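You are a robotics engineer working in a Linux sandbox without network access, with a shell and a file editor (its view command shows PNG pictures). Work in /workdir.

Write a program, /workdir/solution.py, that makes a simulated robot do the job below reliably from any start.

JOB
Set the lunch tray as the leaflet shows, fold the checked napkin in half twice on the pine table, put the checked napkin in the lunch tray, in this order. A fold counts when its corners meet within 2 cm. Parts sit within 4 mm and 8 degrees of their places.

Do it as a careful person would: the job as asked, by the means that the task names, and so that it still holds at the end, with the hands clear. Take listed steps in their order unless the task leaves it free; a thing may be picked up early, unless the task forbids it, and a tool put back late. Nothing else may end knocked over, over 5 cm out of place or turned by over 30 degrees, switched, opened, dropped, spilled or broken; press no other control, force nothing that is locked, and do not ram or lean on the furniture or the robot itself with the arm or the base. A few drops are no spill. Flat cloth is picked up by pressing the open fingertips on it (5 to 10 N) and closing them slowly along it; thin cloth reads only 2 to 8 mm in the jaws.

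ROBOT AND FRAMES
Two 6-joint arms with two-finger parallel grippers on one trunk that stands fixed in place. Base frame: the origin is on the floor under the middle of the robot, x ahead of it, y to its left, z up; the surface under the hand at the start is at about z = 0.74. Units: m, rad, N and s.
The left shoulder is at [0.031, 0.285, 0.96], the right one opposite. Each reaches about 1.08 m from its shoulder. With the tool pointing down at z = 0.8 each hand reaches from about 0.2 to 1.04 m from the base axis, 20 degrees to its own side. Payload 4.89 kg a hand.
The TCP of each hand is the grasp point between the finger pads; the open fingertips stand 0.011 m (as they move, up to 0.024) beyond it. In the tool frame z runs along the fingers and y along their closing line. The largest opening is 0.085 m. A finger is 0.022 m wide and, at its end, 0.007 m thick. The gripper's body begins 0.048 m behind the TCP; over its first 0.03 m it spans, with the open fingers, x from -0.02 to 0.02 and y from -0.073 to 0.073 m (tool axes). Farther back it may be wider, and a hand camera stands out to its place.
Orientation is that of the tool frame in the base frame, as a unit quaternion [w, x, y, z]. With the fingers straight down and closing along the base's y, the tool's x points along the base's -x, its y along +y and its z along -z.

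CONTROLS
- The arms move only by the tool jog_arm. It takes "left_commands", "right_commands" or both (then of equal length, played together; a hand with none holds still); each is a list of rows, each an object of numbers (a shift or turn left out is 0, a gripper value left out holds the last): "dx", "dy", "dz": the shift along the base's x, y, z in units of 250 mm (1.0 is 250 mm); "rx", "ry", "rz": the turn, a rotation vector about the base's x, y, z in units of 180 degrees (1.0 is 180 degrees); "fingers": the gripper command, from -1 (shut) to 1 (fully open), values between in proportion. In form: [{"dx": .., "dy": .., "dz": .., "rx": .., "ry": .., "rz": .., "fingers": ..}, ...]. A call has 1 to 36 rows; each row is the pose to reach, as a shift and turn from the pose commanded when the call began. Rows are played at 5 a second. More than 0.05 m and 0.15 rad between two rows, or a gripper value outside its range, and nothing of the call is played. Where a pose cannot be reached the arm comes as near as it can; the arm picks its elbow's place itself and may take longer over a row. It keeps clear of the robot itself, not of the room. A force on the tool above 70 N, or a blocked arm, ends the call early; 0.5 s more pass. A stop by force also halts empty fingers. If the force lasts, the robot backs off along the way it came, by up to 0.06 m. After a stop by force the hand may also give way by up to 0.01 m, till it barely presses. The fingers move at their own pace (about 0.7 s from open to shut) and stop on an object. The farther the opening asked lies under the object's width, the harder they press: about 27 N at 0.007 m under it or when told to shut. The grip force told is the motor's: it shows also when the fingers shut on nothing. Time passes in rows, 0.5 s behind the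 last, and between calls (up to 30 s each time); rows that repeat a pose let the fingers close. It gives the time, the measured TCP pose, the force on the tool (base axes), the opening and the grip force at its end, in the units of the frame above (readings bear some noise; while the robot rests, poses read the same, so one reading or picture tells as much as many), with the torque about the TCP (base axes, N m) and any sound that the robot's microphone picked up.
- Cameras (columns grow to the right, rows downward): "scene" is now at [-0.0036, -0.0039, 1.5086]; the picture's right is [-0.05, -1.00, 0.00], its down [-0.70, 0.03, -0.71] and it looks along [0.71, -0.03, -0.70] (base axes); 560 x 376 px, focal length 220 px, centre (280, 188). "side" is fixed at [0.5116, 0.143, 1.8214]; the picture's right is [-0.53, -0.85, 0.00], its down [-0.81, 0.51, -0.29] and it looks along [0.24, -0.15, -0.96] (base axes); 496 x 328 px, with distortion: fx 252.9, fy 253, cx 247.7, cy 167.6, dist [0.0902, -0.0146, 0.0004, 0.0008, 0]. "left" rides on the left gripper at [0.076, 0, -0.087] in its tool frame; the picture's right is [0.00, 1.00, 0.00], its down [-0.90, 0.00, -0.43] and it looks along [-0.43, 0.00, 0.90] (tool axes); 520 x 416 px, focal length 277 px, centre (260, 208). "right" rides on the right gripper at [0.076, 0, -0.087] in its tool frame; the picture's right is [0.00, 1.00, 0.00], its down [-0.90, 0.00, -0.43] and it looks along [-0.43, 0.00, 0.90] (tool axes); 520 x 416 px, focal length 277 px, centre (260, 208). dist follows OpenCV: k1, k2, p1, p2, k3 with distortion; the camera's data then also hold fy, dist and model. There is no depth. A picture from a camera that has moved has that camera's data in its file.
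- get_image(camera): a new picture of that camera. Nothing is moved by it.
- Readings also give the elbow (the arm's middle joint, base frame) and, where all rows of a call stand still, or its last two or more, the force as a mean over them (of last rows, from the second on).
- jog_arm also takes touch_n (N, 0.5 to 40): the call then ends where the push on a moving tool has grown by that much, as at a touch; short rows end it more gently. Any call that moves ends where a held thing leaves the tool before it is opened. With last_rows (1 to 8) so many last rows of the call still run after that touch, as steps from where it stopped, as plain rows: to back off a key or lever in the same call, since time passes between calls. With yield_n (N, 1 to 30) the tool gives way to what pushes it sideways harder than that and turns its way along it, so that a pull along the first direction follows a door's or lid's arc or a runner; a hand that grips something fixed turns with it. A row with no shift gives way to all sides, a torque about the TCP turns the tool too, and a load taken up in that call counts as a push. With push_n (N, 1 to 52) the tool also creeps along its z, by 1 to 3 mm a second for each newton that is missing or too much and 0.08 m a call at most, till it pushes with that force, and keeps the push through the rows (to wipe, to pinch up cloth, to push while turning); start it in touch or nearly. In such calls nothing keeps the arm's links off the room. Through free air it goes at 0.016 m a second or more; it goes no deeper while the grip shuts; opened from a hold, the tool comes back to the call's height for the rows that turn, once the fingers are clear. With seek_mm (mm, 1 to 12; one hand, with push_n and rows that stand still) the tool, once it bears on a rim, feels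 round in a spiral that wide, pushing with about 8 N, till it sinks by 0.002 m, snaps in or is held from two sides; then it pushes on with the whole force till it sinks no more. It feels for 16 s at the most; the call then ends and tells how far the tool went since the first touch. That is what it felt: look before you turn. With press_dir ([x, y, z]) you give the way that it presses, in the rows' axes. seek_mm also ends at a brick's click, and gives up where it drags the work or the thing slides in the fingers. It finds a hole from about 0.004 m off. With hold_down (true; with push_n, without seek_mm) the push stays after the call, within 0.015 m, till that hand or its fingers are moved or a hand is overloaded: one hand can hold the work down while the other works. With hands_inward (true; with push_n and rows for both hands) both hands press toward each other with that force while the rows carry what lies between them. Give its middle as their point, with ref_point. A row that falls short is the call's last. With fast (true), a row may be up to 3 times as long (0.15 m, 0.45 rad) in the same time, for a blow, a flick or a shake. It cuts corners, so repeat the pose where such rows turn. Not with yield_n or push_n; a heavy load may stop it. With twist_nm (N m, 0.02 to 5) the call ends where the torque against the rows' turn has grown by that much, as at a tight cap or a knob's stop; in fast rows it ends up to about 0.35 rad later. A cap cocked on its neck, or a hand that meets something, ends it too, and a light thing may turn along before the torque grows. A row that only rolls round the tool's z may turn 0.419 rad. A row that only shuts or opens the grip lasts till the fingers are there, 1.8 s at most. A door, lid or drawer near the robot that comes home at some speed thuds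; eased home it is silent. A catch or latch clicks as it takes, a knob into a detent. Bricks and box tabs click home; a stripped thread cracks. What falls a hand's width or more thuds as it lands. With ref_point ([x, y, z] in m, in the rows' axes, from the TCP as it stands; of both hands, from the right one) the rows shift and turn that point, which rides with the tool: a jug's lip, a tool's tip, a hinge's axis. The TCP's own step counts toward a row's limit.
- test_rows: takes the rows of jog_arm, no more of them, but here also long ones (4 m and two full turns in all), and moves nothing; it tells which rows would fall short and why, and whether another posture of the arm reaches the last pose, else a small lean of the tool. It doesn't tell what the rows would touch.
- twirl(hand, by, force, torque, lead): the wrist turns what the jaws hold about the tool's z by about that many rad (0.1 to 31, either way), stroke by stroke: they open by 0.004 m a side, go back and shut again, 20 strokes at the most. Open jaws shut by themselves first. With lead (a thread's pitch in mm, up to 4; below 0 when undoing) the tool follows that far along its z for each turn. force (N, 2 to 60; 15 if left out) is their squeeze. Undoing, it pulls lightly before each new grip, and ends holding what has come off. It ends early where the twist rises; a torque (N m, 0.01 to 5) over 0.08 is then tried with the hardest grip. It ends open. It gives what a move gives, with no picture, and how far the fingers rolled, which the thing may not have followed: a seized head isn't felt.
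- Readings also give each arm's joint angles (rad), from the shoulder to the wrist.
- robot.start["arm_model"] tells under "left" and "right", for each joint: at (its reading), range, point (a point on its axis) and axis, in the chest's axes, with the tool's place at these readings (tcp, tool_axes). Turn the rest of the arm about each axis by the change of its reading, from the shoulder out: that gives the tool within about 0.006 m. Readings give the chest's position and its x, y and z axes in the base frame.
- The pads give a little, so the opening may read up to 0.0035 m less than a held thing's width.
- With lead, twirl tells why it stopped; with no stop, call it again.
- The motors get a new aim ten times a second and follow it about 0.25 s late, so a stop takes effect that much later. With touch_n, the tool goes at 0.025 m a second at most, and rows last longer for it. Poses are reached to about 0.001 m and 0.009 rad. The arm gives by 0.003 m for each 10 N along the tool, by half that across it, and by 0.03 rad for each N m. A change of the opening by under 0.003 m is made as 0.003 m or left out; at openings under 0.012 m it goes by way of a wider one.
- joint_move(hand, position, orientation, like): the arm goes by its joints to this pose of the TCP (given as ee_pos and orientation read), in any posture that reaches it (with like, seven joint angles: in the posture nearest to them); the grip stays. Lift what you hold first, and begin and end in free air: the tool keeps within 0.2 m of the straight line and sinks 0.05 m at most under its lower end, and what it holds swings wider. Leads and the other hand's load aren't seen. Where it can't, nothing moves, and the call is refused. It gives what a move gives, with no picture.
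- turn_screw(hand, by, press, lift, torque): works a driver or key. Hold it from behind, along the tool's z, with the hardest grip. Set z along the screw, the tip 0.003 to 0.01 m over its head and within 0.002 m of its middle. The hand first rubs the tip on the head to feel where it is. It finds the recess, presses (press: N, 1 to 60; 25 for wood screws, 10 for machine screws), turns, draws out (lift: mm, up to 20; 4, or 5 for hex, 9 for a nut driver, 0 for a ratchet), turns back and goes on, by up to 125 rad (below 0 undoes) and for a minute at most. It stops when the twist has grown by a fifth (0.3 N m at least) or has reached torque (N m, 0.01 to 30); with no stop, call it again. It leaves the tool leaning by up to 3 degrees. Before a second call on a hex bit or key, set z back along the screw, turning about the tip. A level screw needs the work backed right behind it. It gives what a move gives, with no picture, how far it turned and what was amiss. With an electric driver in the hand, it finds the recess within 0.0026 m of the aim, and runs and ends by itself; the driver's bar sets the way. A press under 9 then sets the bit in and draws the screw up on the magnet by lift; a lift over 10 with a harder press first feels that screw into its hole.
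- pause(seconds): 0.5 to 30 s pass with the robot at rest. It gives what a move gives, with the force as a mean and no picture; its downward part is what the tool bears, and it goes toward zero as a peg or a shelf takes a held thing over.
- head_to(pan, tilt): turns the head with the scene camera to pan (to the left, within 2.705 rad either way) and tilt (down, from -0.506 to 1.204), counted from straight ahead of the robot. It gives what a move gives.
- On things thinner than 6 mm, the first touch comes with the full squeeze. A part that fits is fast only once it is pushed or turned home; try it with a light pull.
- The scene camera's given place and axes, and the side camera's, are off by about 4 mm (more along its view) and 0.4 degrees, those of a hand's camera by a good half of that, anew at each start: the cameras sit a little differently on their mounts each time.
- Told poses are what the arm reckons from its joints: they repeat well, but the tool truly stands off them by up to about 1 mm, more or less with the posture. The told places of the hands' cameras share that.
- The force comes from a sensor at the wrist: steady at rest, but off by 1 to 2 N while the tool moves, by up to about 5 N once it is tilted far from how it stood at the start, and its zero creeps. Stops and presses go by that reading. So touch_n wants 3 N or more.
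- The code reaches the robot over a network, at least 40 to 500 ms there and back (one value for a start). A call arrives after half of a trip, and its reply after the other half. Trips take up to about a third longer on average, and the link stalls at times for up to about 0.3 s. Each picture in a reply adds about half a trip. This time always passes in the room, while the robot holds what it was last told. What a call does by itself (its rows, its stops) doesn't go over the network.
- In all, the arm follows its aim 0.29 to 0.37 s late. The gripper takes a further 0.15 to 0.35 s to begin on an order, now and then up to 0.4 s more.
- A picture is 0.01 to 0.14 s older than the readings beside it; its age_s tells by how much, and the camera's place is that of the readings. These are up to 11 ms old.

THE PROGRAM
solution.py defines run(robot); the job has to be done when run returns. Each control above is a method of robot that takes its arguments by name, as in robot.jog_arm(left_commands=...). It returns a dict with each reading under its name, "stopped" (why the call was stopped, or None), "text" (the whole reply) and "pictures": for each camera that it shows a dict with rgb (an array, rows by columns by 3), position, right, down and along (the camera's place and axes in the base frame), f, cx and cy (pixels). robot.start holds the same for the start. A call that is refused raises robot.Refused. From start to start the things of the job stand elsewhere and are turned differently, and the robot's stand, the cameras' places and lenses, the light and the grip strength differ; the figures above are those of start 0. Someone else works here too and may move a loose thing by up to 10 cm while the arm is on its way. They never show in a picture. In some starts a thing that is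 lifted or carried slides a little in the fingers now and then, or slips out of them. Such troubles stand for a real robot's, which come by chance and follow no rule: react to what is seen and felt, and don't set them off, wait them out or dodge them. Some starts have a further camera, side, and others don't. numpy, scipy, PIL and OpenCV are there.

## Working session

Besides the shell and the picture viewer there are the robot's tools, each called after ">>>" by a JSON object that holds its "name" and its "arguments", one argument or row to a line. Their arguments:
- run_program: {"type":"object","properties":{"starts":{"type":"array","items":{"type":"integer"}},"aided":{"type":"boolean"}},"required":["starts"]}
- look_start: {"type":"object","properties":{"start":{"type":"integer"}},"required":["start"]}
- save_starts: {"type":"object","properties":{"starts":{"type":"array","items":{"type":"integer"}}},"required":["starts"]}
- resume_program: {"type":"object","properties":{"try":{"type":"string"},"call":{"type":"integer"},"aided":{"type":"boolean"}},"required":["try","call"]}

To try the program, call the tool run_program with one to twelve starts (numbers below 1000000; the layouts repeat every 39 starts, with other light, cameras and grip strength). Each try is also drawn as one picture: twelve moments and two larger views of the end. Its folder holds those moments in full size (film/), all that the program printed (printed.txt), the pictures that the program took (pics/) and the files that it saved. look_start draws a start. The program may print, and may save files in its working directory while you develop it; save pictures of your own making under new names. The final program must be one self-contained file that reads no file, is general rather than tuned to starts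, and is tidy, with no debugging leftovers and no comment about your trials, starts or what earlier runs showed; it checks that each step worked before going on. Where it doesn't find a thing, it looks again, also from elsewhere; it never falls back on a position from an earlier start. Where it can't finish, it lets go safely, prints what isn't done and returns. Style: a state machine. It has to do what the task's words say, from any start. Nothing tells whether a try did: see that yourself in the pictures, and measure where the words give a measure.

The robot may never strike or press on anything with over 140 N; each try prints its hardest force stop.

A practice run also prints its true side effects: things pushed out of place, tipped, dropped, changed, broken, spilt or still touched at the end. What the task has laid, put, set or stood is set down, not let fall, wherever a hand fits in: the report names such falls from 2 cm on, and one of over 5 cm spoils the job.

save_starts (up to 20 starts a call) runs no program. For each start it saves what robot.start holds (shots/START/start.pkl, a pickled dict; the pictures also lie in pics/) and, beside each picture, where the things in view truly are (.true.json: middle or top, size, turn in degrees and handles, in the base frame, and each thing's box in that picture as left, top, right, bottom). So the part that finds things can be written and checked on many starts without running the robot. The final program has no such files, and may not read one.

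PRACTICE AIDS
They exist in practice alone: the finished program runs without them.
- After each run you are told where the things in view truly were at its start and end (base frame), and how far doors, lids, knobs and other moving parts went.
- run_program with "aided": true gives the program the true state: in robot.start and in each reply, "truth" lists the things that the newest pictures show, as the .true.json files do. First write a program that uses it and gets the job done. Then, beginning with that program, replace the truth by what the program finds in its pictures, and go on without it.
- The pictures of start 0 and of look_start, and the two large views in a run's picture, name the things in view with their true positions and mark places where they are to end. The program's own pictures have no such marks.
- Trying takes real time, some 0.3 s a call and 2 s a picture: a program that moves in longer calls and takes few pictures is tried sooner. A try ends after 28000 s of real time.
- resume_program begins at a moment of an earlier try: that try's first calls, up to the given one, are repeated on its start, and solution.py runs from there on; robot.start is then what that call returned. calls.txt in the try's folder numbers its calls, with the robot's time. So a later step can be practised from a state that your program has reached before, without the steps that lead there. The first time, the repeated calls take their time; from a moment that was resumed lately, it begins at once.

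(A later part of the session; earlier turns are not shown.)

```bash
cd /workdir; python3 dev/rel.py 043 | cut -c1-260; grep -h SHORT runs/043*/log.txt | sed -E 's/array\([^)]*\)//g' | cut -c1-250
```

```text
043_2016   Psc Psc Psc Psc Psc Psc T nDn1n2nUnCkT 
     F n-7,-15 0-3(12 6) 1-2(8 1) g20/27 |S x177 (-4 -2)(-4 -2)(-8 -8) z4 =11 |T x-21 (4 2)(4 2)(7 8) z3 =11 g40/32 |C x147 (7 1)(10 1)(10 8) z10 =13
043_2017   Psc Psc Psc Psc Psc Psc T nDn1n2nUnCkT 
     F n-8,-16 0-3(12 6) 1-2(8 4) g39/20 |S x178 (1 -2)(0 -4)(-7 -9) z3 =11 |T x-22 (0 2)(1 4)(8 8) z1 =11 g39/31 |C x148 (2 3)(5 4)(9 9) z10 =13
043_2018   Psc Psc Psc Psc Psc Psc T nDn1n2nUnCkT 
     F n-10,-18 0-3(9 6) 1-2(8 2) g36/36 |S x176 (1 -2)(1 -3)(-7 -7) z3 =10 |T x-20 (-1 3)(-1 3)(8 7) z2 =11 g45/36 |C x151 (2 2)(5 1)(8 7) z10 =11
043_2019   Psc Psc Psc Psc Psc Psc T n1n2nUnCkT 
     F n-9,-18 0-3(12 7) 1-2(9 2) g36/32 |S x176 (-3 -3)(-3 -4)(-9 -9) z4 =13 |T x-23 (4 3)(4 5)(9 9) z2 =13 g41/32 |C x145 (8 2)(11 3)(12 8) z10 =14
043_2020   PsF
      !!   #17 t38 r16   g0.0000  STOP stopped in row 9 (right hand): the held thing left the tool; the commanded pose is now the
      !! Stopped: the olive jar was not found.  Not done: stand the olive jar in its pocket; stand the tiramisu jar in its pocket; stand the small glass in its pocket; stand the l
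043_2021   PsFPsc Psc Psc Psc Psc Psc T n1n2nUnCkT 
     F n-6,-15 0-3(10 4) 1-2(9 4) g29/24 |S x177 (0 -1)(0 -3)(-9 -5) z3 =10 |T x-20 (0 1)(-1 1)(9 5) z2 =11 g48/32 |C x149 (5 0)(6 0)(11 5) z10 =12
      !!   #17 t36 r15   g0.0000  STOP stopped in row 5 (right hand): the held thing left the tool; the commanded pose is now the
043_2022   PPsc Psc Psc Psc Psc Psc T n1n2nUnCkT 
     F n-6,-16 0-3(11 4) 1-2(10 8) g32/24 |S x175 (-2 -2)(-2 -7)(-9 -7) z4 =11 |T x-21 (2 2)(2 7)(9 6) z2 =11 g36/32 |C x149 (5 1)(8 5)(11 5) z10 =12
043_2023   PFPsc Psc Psc Psc Psc Psc T n1n2nUnUnCkT 
     F n-8,-16 0-3(9 6) 1-2(8 3) g19/22 |S x175 (-3 -1)(-4 -3)(-7 -8) z4 =11 |T x-10 (3 2)(3 2)(6 8) z4 =10 |T x-26 (2 2)(2 2)(6 8) z-1 =10 g41/30 |C x152 (1 0)(3 0)(6 8) z10 =10
043_2024   Psc Psc Psc Psc Psc Psc T n1n2nUnUnCkT 
     F n-6,-13 0-3(10 7) 1-2(7 2) g40/36 |S x177 (-1 -1)(-1 -2)(-7 -9) z4 =11 |T x-18 (1 1)(1 2)(7 9) z3 =11 |T x-23 (1 1)(1 2)(7 8) z1 =11 g40/32 |C x152 (2 0)(4 0)(6 9) z10 =11
043_2025   PFPsc Psc Psc Psc Psc Psc T n1n2nUnCkT 
     F n-3,-12 0-3(10 5) 1-2(9 3) g24/24 |S x177 (-2 1)(0 -1)(-8 -6) z3 =10 |T x-19 (2 -1)(0 1)(8 6) z2 =10 g44/40 |C x150 (7 -2)(7 -1)(11 5) z9 =12
043_2026   Psc Psc Psc Psc Psc Psc T n1n2nUnCkT 
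     F n-8,-17 0-3(11 8) 1-2(9 4) g36/31 |S x180 (-4 -1)(-5 -3)(-7 -11) z4 =13 |T x-21 (4 2)(5 3)(7 11) z3 =13 g44/36 |C x150 (6 2)(9 3)(9 11) z10 =14
043_2027   Psc Psc Psc Psc Psc Psc T n1n2nUnCkT P 
     F n-6,-15 0-3(11 3) 1-2(9 6) g35/32 |S x178 (-4 1)(-5 -2)(-7 -7) z3 =10 |T x-23 (4 0)(5 3)(7 7) z3 =10 g49/38 |C x146 (6 0)(10 2)(10 8) z10 =13
   SHORT ('left', ) ('right', ) ['left hand out of reach, approached as far as the arm can: row 3 (row 3: joint 3 at its end (1 is at the shoulder); short by 0.011 m and 0.0 rad)']
   SHORT ('left', ) ('right', ) ['left hand out of reach, approached as far as the arm can: row 3 (row 3: joint 3 at its end (1 is at the shoulder); short by 0.011 m and 0.0 rad)']
```

```bash
cd /workdir && wc -l src/*.py && cat mk.sh && cat src/a_head.py src/b_see.py
```

```text
   87 src/a_head.py
  411 src/b_see.py
  181 src/c_move.py
  344 src/d_job.py
  226 src/e_cloth.py
   10 src/f_run.py
 1259 total
cd /workdir; cat src/*.py "$@" > solution.py; python3 -c "import ast;ast.parse(open('solution.py').read())"; date
"""Set the lunch tray, fold the checked napkin twice and put it in the tray.

The right hand stands the six parts in their pockets.  Both hands then fold the
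napkin and carry it over.  Everything is found with the right hand's camera.
"""
from collections import Counter
from contextlib import suppress
from dataclasses import dataclass
from enum import Enum, auto

import cv2
import numpy as np
from scipy.optimize import least_squares
from scipy.spatial.transform import Rotation

X, Y, Z = np.eye(3)
HANDS = ("left", "right")
SIDE = {"left": 1, "right": -1}

TABLE = 0.74            # height of the pine table
FULL_GAP = 0.085        # largest opening of a gripper
CAMERA_AT = np.array([0.076, 0.0, -0.087])          # hand camera in the tool frame
CAMERA_AXES = np.array([[0.0, -0.9027, -0.4303], [1.0, 0.0, 0.0], [0.0, -0.4303, 0.9027]])

# The tray in its own frame: x away from the robot, origin under its middle.
TRAY_HALF = np.array([0.1385, 0.1297])
TRAY_FLOOR = 0.006
TRAY_TOP = 0.0277
TRAY_INNER = (0.0688, -0.0777)                      # inner edges of the two pocket blocks
NAPKIN_PLACE = np.array([-0.031, 0.022])          # the middle of the large compartment
NAPKIN_SIDE = 0.322


class Unfinished(Exception):
    """The job cannot go on."""


@dataclass(frozen=True)
class Part:
    """An upright round part and the pocket that the leaflet gives it."""
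    name: str
    radius: float
    height: float
    colour: str
    rim: tuple          # height and radius of the circle that shows best from above
    grip: tuple         # height and width at which it is held
    pocket: tuple       # x, y and radius in the tray's frame


PARTS = (
    Part("olive jar", 0.0205, 0.052, "red", (0.052, 0.0201), (0.041, 0.041), (0.1041, 0.0942, 0.0215)),
    Part("tiramisu jar", 0.0235, 0.062, "white", (0.062, 0.0232), (0.043, 0.047), (0.1041, 0.0332, 0.0245)),
    Part("small glass", 0.026, 0.075, "clear", (0.075, 0.0248), (0.053, 0.051), (0.1041, -0.0308, 0.027)),
    Part("lemonade bottle", 0.024, 0.138, "green", (0.138, 0.013), (0.116, 0.029), (0.1041, -0.0928, 0.025)),
    Part("salt cellar", 0.015, 0.056, "white", (0.048, 0.0141), (0.041, 0.030), (0.005, -0.1038, 0.0161)),
    Part("pepper pot", 0.015, 0.056, "black", (0.048, 0.0141), (0.041, 0.030), (-0.075, -0.1038, 0.0161)),
)


# ---------------------------------------------------------------- geometry

def turn(axis, angle):
    return Rotation.from_rotvec(axis * angle).as_matrix()


def heading(angle):
    return np.array([np.cos(angle), np.sin(angle), 0.0])


def at_height(point, height):
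    """The point straight over or under `point` at this height above the table."""
    return np.array([point[0], point[1], TABLE + height])


def circle(count):
    angles = np.arange(count) * 2 * np.pi / count
    return np.column_stack([np.cos(angles), np.sin(angles), np.zeros(count)])


def robust_solve(matrix, values, scale, weights=1.0):
    """Least squares that ignores outliers; gives the solution and the residuals."""
    residual = values
    for width in (4, 4, 2, 2, 1, 1, 1):
        root = np.sqrt(weights) / (1 + (residual / (width * scale)) ** 2)
        solution = np.linalg.lstsq(matrix * root[:, None], values * root, rcond=None)[0]
        residual = values - matrix @ solution
    return solution, residual


# ------------------------------------------------------------------ vision

CONVINCING = {"red": 0.5, "white": 0.58, "clear": 0.38, "green": 0.44, "black": 0.48}


def ramp(values, low, high):
    """0 at `low`, 1 at `high`, in proportion between them."""
    return np.clip((values - low) / (high - low), 0, 1).astype(np.float32)


def pine_colour(picture):
    """The colour of the table top, against which all other colours are judged."""
    rgb = cv2.blur(picture["rgb"].astype(np.float32), (3, 3)) + 4
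    red, green, blue = rgb.transpose(2, 0, 1)
    wood = (green > 0.68 * red) & (green < 0.92 * red) & (blue < 0.75 * green) & (red > 70)
    return np.median(rgb[wood] if wood.sum() > 2000 else rgb.reshape(-1, 3), axis=0)


class Grid:
    """A level raster; rows run along x and columns along y."""

    def __init__(self, low, high, step):
        self.step = step
        self.xy = np.stack(np.meshgrid(np.arange(low[0], high[0], step),
                                       np.arange(low[1], high[1], step), indexing="ij"), axis=-1)

    @classmethod
    def around(cls, point, reach, step):
        return cls(np.subtract(point[:2], reach), np.add(point[:2], reach), step)

    def points(self, height):
        return np.dstack([self.xy, np.full(self.xy.shape[:2], TABLE + height)])

    def peak(self, score):
        index = np.unravel_index(np.argmax(score), score.shape)
        return at_height(self.xy[index], 0), float(score[index])

    def polar(self, radius):
        """Distance and direction of each cell of a kernel that covers this radius."""
        reach = int(radius / self.step) + 1
        x, y = np.mgrid[-reach:reach + 1, -reach:reach + 1] * self.step
        return np.hypot(x, y), np.arctan2(y, x)


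def correlate(image, kernel):
    return cv2.filter2D(image.astype(np.float32), -1, kernel.astype(np.float32),
                        borderType=cv2.BORDER_CONSTANT)


class View:
    """A hand camera's picture, with the hand itself masked out."""

    def __init__(self, picture, gap, pine, mount):
        self.picture = picture
        self.rgb = ((picture["rgb"].astype(np.float32) + 4) / pine).astype(np.float32)
        self.centre = np.array([picture["cx"], picture["cy"]]) - 0.5
        self.free = self.clear_of_hand(gap)
        self.remount(mount)

    def remount(self, mount):
        """Correct the told place of the camera by a shift and a turn on its mount."""
        axes = np.column_stack([self.picture[key] for key in ("right", "down", "along")])
        self.origin = self.picture["position"] + axes @ mount[:3]
        self.axes = axes @ Rotation.from_rotvec(mount[3:]).as_matrix()

    def clear_of_hand(self, gap):
        free = np.ones(self.rgb.shape[:2], np.uint8)
        tip = 0.0255 - 1.75 * gap ** 2
        for side in (1, -1):
            def section(z, inner, outer, half):
                return [(x, side * y, z) for x in (-half, half) for y in (inner, outer)]
            heel = section(tip - 0.034, gap / 2 - 0.001, gap / 2 + 0.014, 0.013)
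            pad = section(tip + 0.001, gap / 2 - 0.001, gap / 2 + 0.008, 0.012) + heel
            link = section(-0.055, 0.01 + gap / 5, 0.05 + gap / 3, 0.021) + heel
            palm = section(-0.05, 0, 0.07, 0.022) + section(-0.075, 0, 0.07, 0.027)
            for corners in (pad, link, palm):
                pixels = self.pixels((np.array(corners) - CAMERA_AT) @ CAMERA_AXES)
                cv2.fillConvexPoly(free, cv2.convexHull(pixels.round().astype(np.int32)), 0)
        return cv2.erode(free, np.ones((3, 3), np.uint8)).astype(np.float32)

    def hide(self, part, foot):
        """Leave out what a part with its foot at this point covers."""
        ring = (part.radius + 0.001) * circle(16) + foot
        outline = self.project(np.vstack([ring, ring + part.height * Z]))
        cv2.fillConvexPoly(self.free, cv2.convexHull(outline.clip(-3000, 3000).astype(np.int32)), 0)

    def pixels(self, local):
        return self.centre + self.picture["f"] * local[..., :2] / np.maximum(local[..., 2:], 1e-3)

    def project(self, points):
        return self.pixels((points - self.origin) @ self.axes)

    def unproject(self, pixels, height):
        rays = np.concatenate([(pixels - self.centre) / self.picture["f"],
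                               np.ones(pixels.shape[:-1] + (1,))], axis=-1) @ self.axes.T
        return self.origin + rays * (TABLE + height - self.origin[2]) / rays[..., 2:]

    def sample(self, points):
        """The colours at a 2-d array of points, and whether each point is in sight."""
        where = self.project(points).astype(np.float32)
        rgb = cv2.remap(self.rgb, where, None, cv2.INTER_CUBIC, borderMode=cv2.BORDER_REPLICATE)
        seen = cv2.remap(self.free, where, None, cv2.INTER_NEAREST, borderValue=0)
        return np.maximum(rgb, 0.02), seen

    def trace(self, points, normals, reach, dark_line=False):
        """How far along its normal the edge at each point lies, and how clear it is."""
        offsets = np.linspace(-reach, reach, 41)
        lines = points[:, None] + offsets[:, None] * normals[:, None]
        rgb, seen = self.sample(lines)
        per_pixel = 41 / np.linalg.norm(self.project(lines[:, -1]) - self.project(lines[:, 0]), axis=1)
        rgb = cv2.GaussianBlur(np.sqrt(rgb), (0, 1), 0.6 * float(np.median(per_pixel)))
        slope = np.gradient(rgb, axis=1) * per_pixel[:, None, None]
        if dark_line:
            strength = np.gradient(slope[..., 0], axis=1) * per_pixel[:, None]
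        else:
            strength = np.linalg.norm(slope, axis=2)
        best = np.argmax((strength * np.exp(-0.5 * (offsets / reach) ** 2))[:, 1:-1], axis=1) + 1
        before, peak, after = (strength[np.arange(len(best)), best + k] for k in (-1, 0, 1))
        fine = np.clip(0.5 * (before - after) / np.minimum(before - 2 * peak + after, -1e-9), -1, 1)
        return offsets[best] + fine * reach / 20, ramp(peak, 0.012, 0.05) * seen.min(axis=1)


def likeness(rgb, colour):
    """How well each pixel fits the named colour, from 0 to 1."""
    red, green, blue = np.moveaxis(np.log(rgb), -1, 0)
    redness, yellowness = red - green + 0.2, green - blue + 0.36
    grey = ramp(np.abs(redness), 0.12, 0.07) * ramp(np.abs(yellowness), 0.17, 0.09)
    return {
        "red": lambda: ramp(redness, 0.2, 0.35) * ramp(yellowness, 0.18, 0.11),
        "white": lambda: grey * ramp(green, -0.2, 0.05),
        "black": lambda: grey * ramp(green, -0.1, -0.5),
        "green": lambda: ramp(redness, 0.02, -0.12) * ramp(yellowness, 0.15, 0.3),
        "gold": lambda: ramp(redness, -0.08, 0.0) * ramp(yellowness, 0.2, 0.4),
        "pine": lambda: ramp(yellowness, 0.14, 0.22) * ramp(np.abs(redness - 0.19), 0.09, 0.05),
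        "walnut": lambda: ramp(redness, 0.19, 0.25) * ramp(yellowness, 0.08, 0.14) * ramp(green, -0.1, -0.3),
    }[colour]()


def ring_evidence(rgb, seen, grid, radius):
    """For each cell, the share of a circle round it that shows as an edge, and the share in sight."""
    smooth = cv2.GaussianBlur(np.sqrt(rgb), (0, 0), 0.7)
    along_x, along_y = np.gradient(smooth, axis=(0, 1))
    weight = seen / ((along_x ** 2 + along_y ** 2).sum(axis=2) + 0.03 ** 2)
    distance, angle = grid.polar(radius + 0.004)
    ring = np.exp(-0.5 * ((distance - radius) / 0.0012) ** 2)
    ring /= ring.sum()
    edges = (correlate((along_x ** 2 - along_y ** 2).sum(axis=2) * weight, ring * np.cos(2 * angle))
             + correlate(2 * (along_x * along_y).sum(axis=2) * weight, ring * np.sin(2 * angle)))
    return edges, correlate(seen, ring)


class Tray:
    """Where the tray lies."""

    def __init__(self, centre, yaw):
        self.centre, self.yaw = at_height(centre, 0), yaw

    def point(self, local, height=0.0):
        return self.centre + turn(Z, self.yaw) @ [local[0], local[1], height]

    def local(self, points):
        return (points[..., :2] - self.centre[:2]) @ turn(Z, self.yaw)[:2, :2]

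    def ground(self, points, part):
        """The heights on which this part would stand at these points."""
        local = self.local(points)
        raised = (local[..., 0] > TRAY_INNER[0]) | (local[..., 1] < TRAY_INNER[1])
        for *middle, radius in (other.pocket for other in PARTS if other.pocket[2] > part.radius):
            raised &= np.linalg.norm(local - middle, axis=-1) > radius - part.radius + 0.004
        return np.where(raised, TRAY_TOP, TRAY_FLOOR) * (np.abs(local) < TRAY_HALF).all(axis=-1)

    def outline(self, empty):
        """Points and outward normals of the top edges: the outer sides first, then the inner ones."""
        (far, left), (inner_x, inner_y) = TRAY_HALF, TRAY_INNER
        points, normals = [], []
        for start, end, normal in (((far, -left), (far, left), X), ((-far, -left), (far, -left), -Y),
                                   ((inner_x, inner_y), (inner_x, left), -X),
                                   ((-far, inner_y), (inner_x, inner_y), Y)):
            points.append(np.linspace([*start, 0], [*end, 0], 32)[2:-2])
            normals.append(np.tile(normal, (28, 1)))
        for part in empty:
            points.append(np.array([*part.pocket[:2], 0]) + part.pocket[2] * circle(40))
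            normals.append(-circle(40))
        rotation = turn(Z, self.yaw)
        return np.vstack(points) @ rotation.T + self.centre + TRAY_TOP * Z, np.vstack(normals) @ rotation.T

    def trace(self, view, empty, reach):
        """The outline with its offsets in this view; outer edges count only where their wall is hidden."""
        points, normals = self.outline(empty)
        offsets, clear = view.trace(points, normals, reach)
        clear[:56] *= (((view.origin - points) * normals).sum(axis=1) < 0)[:56]
        return points, normals, offsets, clear

    def fitted(self, view, empty, reaches=(0.006, 0.003, 0.002)):
        """The tray that fits the edges in this view best, and the share of them that agree."""
        tray, agreeing = self, 0.0
        for reach in reaches:
            points, normals, offsets, clear = tray.trace(view, empty, reach)
            if clear.sum() < 25:
                return self, 0.0
            lever = np.cross(points - tray.centre, normals)[:, 2]
            step, residual = robust_solve(np.column_stack([normals[:, :2], lever]), offsets, reach / 5, clear)
            tray = Tray(tray.centre[:2] + step[:2], tray.yaw + step[2])
            agreeing = clear[np.abs(residual) < 0.0007].sum() / clear.sum()
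        return tray, agreeing


def search_tray(view, empty):
    """Find the tray anywhere on the table; None if it does not show."""
    grid = Grid((0.35, -0.75), (1.25, 0.45), 0.003)
    rgb, seen = view.sample(grid.points(TRAY_TOP))
    wood = (likeness(rgb, "walnut") - likeness(rgb, "pine")) * seen
    distance, angle = grid.polar(0.22)
    best = (0.0, None)
    for yaw in np.arange(-0.4, 0.41, 0.05):
        beyond = np.maximum(np.abs(distance * np.cos(angle - yaw)) - TRAY_HALF[0],
                            np.abs(distance * np.sin(angle - yaw)) - TRAY_HALF[1])
        inside, outside = (beyond < 0) & (beyond > -0.025), (beyond > 0) & (beyond < 0.025)
        centre, score = grid.peak(correlate(wood, inside / inside.sum() - outside / outside.sum()))
        if score > best[0]:
            best = (score, Tray(centre, yaw))
    if best[0] < 0.5:
        return None
    tray, agreeing = best[1].fitted(view, empty, (0.012, 0.008, 0.005, 0.003))
    return tray if agreeing > 0.4 else None


def calibrate(views, tray):
    """The camera's error on its mount that makes all views of the empty tray agree."""
    marks = []
    for view in views:
        fit, agreeing = tray.fitted(view, PARTS, (0.01, 0.006, 0.003))
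        points, normals, offsets, clear = fit.trace(view, PARTS, 0.003)
        marks.append((view.project(points + offsets[:, None] * normals), clear * (agreeing > 0.4)))

    def misfit(values):
        points, normals = Tray(values[6:8], values[8]).outline(PARTS)
        for view in views:
            view.remount(values[:6])
        return np.concatenate([((view.unproject(pixels, TRAY_TOP) - points) * normals).sum(axis=1)
                               for view, (pixels, _) in zip(views, marks)])

    def cost(values, weights):
        return np.r_[misfit(values) * weights / 0.003, values[:3] / 0.002, values[3:6] / 0.004]

    guess = np.r_[np.zeros(6), tray.centre[:2], tray.yaw]
    for width in (0.005, 0.002, 0.001, 0.001):
        weights = np.concatenate([clear for _, clear in marks]) / (1 + (misfit(guess) / width) ** 2)
        guess = least_squares(cost, guess, args=(weights,), x_scale=0.001).x
    misfit(guess)
    return guess[:6], Tray(guess[6:8], guess[8])


def part_evidence(view, part, grid, foot):
    """For each cell, how much it looks as if the part stood there, and how well that shows."""
    height, radius = part.rim
    rgb, seen = view.sample(grid.points(foot + height))
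    ring, in_sight = ring_evidence(rgb, seen, grid, radius)
    ring = np.maximum(ring, 0) / np.maximum(in_sight, 0.6)
    distance = grid.polar(radius + 0.008)[0]
    disc = (distance < 0.8 * radius) / (distance < 0.8 * radius).sum()
    if part.colour == "clear":
        line = cv2.morphologyEx(np.log(rgb[..., 0]), cv2.MORPH_BLACKHAT, np.ones((5, 5), np.uint8))
        band = np.abs(distance - radius) < 0.0012
        colour = correlate(ramp(line, 0.1, 0.35) * seen, band / band.sum()) / np.maximum(in_sight, 0.6)
    elif part.colour == "green":
        cap = correlate(likeness(rgb, "gold") * seen, disc)
        rgb, seen = view.sample(grid.points(foot + 0.08))
        wide = (distance < 0.021) / (distance < 0.021).sum()
        colour = cap * ramp(correlate(likeness(rgb, "green") * seen, wide), 0.03, 0.25)
    else:
        match = likeness(rgb, part.colour) * seen
        band = (distance > radius + 0.003) & (distance < radius + 0.008)
        colour = correlate(match, disc) * ramp(correlate(match, band / band.sum()), 0.8, 0.3)
    return np.sqrt(ring * np.maximum(colour, 0)), ramp(in_sight, 0.5, 0.9)


def search_part(views, part, grid, tray, allowed=True):
    """The foot of the upright part by all these views together; None if it does not show."""
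    ground = tray.ground(grid.xy, part)
    best, found = CONVINCING[part.colour], None
    for level in np.unique(ground):
        evidence = [part_evidence(view, part, grid, level) for view in views]
        score = sum(score * sight for score, sight in evidence) / (sum(sight for _, sight in evidence) + 0.2)
        place, top = grid.peak(score * (allowed & (ground == level)))
        if top > best:
            best, found = top, at_height(place, level)
    return found


def measure_part(view, part, foot):
    """Fit the part's rim near `foot` (a point under it): the foot, the error of size, the share that fits."""
    height, radius = part.rim
    foot, swell, agreeing = np.array(foot), 0.0, 0.0
    normals = circle(72)
    shown = np.ones(72)
    if height < part.height:            # a dome: towards the camera its body hides the outline
        towards = (view.origin - foot) * [1, 1, 0]
        shown = normals @ towards < 0.45 * np.linalg.norm(towards)
    for reach in (0.005, 0.003, 0.002):
        points = foot + height * Z + (radius + swell) * normals
        offsets, clear = view.trace(points, normals, reach, dark_line=part.colour == "clear")
        clear = clear * shown
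        if clear.sum() < 10:
            return foot, swell, 0.0
        step, residual = robust_solve(np.column_stack([normals[:, :2], np.ones(72)]), offsets, reach / 6, clear)
        foot[:2] += step[:2]
        swell += step[2]
        agreeing = clear[np.abs(residual) < 0.0005].sum() / shown.sum()
    return foot, swell, agreeing


def table_region(views, grid):
    """The cells of the grid that lie on the pine table."""
    wood = np.zeros(grid.xy.shape[:2], bool)
    for view in views:
        rgb, seen = view.sample(grid.points(0))
        wood |= np.maximum(likeness(rgb, "pine"), likeness(rgb, "walnut")) * seen > 0.5
    wood = cv2.morphologyEx(wood.astype(np.uint8), cv2.MORPH_OPEN, np.ones((5, 5), np.uint8))
    region = np.zeros_like(wood)
    patches = cv2.findContours(wood, cv2.RETR_EXTERNAL, cv2.CHAIN_APPROX_SIMPLE)[0]
    if patches:
        cv2.fillConvexPoly(region, cv2.convexHull(max(patches, key=cv2.contourArea)), 1)
    return region > 0


def near_edge(views):
    """The x of the table's near edge, from the views that look down on it from above the table."""
    grid = Grid((0.3, -0.6), (0.85, 0.5), 0.001)
    found = []
    for view in views:
        rgb, seen = view.sample(grid.points(0))
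        wood = cv2.blur(likeness(rgb, "pine") * seen, (1, 3))
        step = correlate(wood - (1 - wood) * seen, np.r_[-np.ones(15), 0, np.ones(15)][:, None] / 30)
        edge = grid.xy[step.argmax(axis=0), 0, 0][step.max(axis=0) > 0.85]
        found += list(edge[edge < view.origin[0] - 0.02])
    if len(found) < 50:
        raise Unfinished("the table's edge was not found")
    return float(np.median(found)) + grid.step


def cloth_mask(view, grid):
    """The cells of a millimetre grid that show checked cloth, and those in sight."""
    rgb, seen = view.sample(grid.points(0.002))
    red, green, blue = np.moveaxis(np.log(cv2.blur(rgb, (3, 3))), -1, 0)
    undyed = (green - blue < -0.2) & (seen > 0)
    checks = cv2.morphologyEx((undyed & (red - green > 0.06)).astype(np.uint8), cv2.MORPH_OPEN, np.ones((5, 5)))
    near_checks = cv2.dilate(checks, cv2.getStructuringElement(cv2.MORPH_ELLIPSE, (45, 45))) > 0
    cloth = (undyed & near_checks & ((red - green > -0.02) | (green > -0.25))).astype(np.uint8)
    for operation in (cv2.MORPH_CLOSE, cv2.MORPH_OPEN):
        cloth = cv2.morphologyEx(cloth, operation, np.ones((5, 5)))
    return cloth, seen


def napkin_outline(view, edge):
    """Points round as much of the checked napkin as lies beyond the table's edge; None if it does not show."""
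    grid = Grid((edge + 0.003, -0.45), (edge + 0.65, 0.75), 0.001)
    patches = cv2.findContours(cloth_mask(view, grid)[0], cv2.RETR_EXTERNAL, cv2.CHAIN_APPROX_NONE)[0]
    largest = max(patches, key=cv2.contourArea, default=None)
    if largest is None or cv2.contourArea(largest) < 4000:
        return None
    return grid.points(0)[largest[:, 0, 1], largest[:, 0, 0]]


class Sheet:
    """The napkin's outline, taken as a four-cornered sheet."""

    def __init__(self, outline):
        flat = (1000 * outline[:, :2]).astype(np.float32)
        box = cv2.minAreaRect(flat)
        yaw = (np.radians(box[2]) + np.pi / 4) % (np.pi / 2) - np.pi / 4
        corners = []
        for diagonal in (heading(yaw + np.pi * k / 4) for k in (3, 5, 7, 1)):
            out = outline @ diagonal
            tip = outline[out > out.max() - 0.008].mean(axis=0)
            corners.append(tip + (0.5 * (out.max() - tip @ diagonal) + 0.003) * diagonal)
        self.corners = near_left, near_right, far_right, far_left = np.array(corners)
        self.centre = self.corners.mean(axis=0)
        self.near, self.far = (near_left + near_right) / 2, (far_left + far_right) / 2
        self.yaw = np.arctan2(*(self.far - self.near)[1::-1])
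        self.length = np.linalg.norm(self.far - self.near)
        self.width = np.linalg.norm(near_left + far_left - near_right - far_right) / 2
        self.filled = cv2.contourArea(flat) / (box[1][0] * box[1][1])

    def folds(self):
        """How often the napkin is folded in half, judged by its size; None if it fits no neat fold."""
        for count, (length, width) in enumerate(np.array([(1, 1), (1, 0.5), (0.5, 0.5)]) * NAPKIN_SIDE):
            if -0.07 < self.length - length < 0.02 and abs(self.width - width) < 0.02 and self.filled > 0.82:
                return count
        return None

    def still_there(self, view):
        """Whether the cloth still covers the table in what this view shows of its place."""
        grid = Grid.around(self.centre, 0.25, 0.001)
        rgb, seen = view.sample(grid.points(0.002))
        place = np.zeros(seen.shape, np.uint8)
        cv2.fillConvexPoly(place, ((self.corners[:, :2] - grid.xy[0, 0]) / grid.step)[:, ::-1].astype(np.int32), 1)
        inner = cv2.erode(place, np.ones((21, 21))) > 0
        return (likeness(cv2.blur(rgb, (5, 5)), "pine") * seen)[inner].sum() < 300


def far_end(outline):
    """The middle of the far end of a strip that runs away from the robot."""
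    end = outline[outline[:, 0] > outline[:, 0].max() - 0.05]
    middle = (end[:, 1].min() + end[:, 1].max()) / 2
    aside = np.abs(end[:, 1] - middle)
    x = np.median(end[aside < 0.06, 0])
    sides = end[(aside > 0.06) & (end[:, 0] < x - 0.008), 1]
    return at_height((x, (np.median(sides[sides < middle]) + np.median(sides[sides > middle])) / 2), 0)
```

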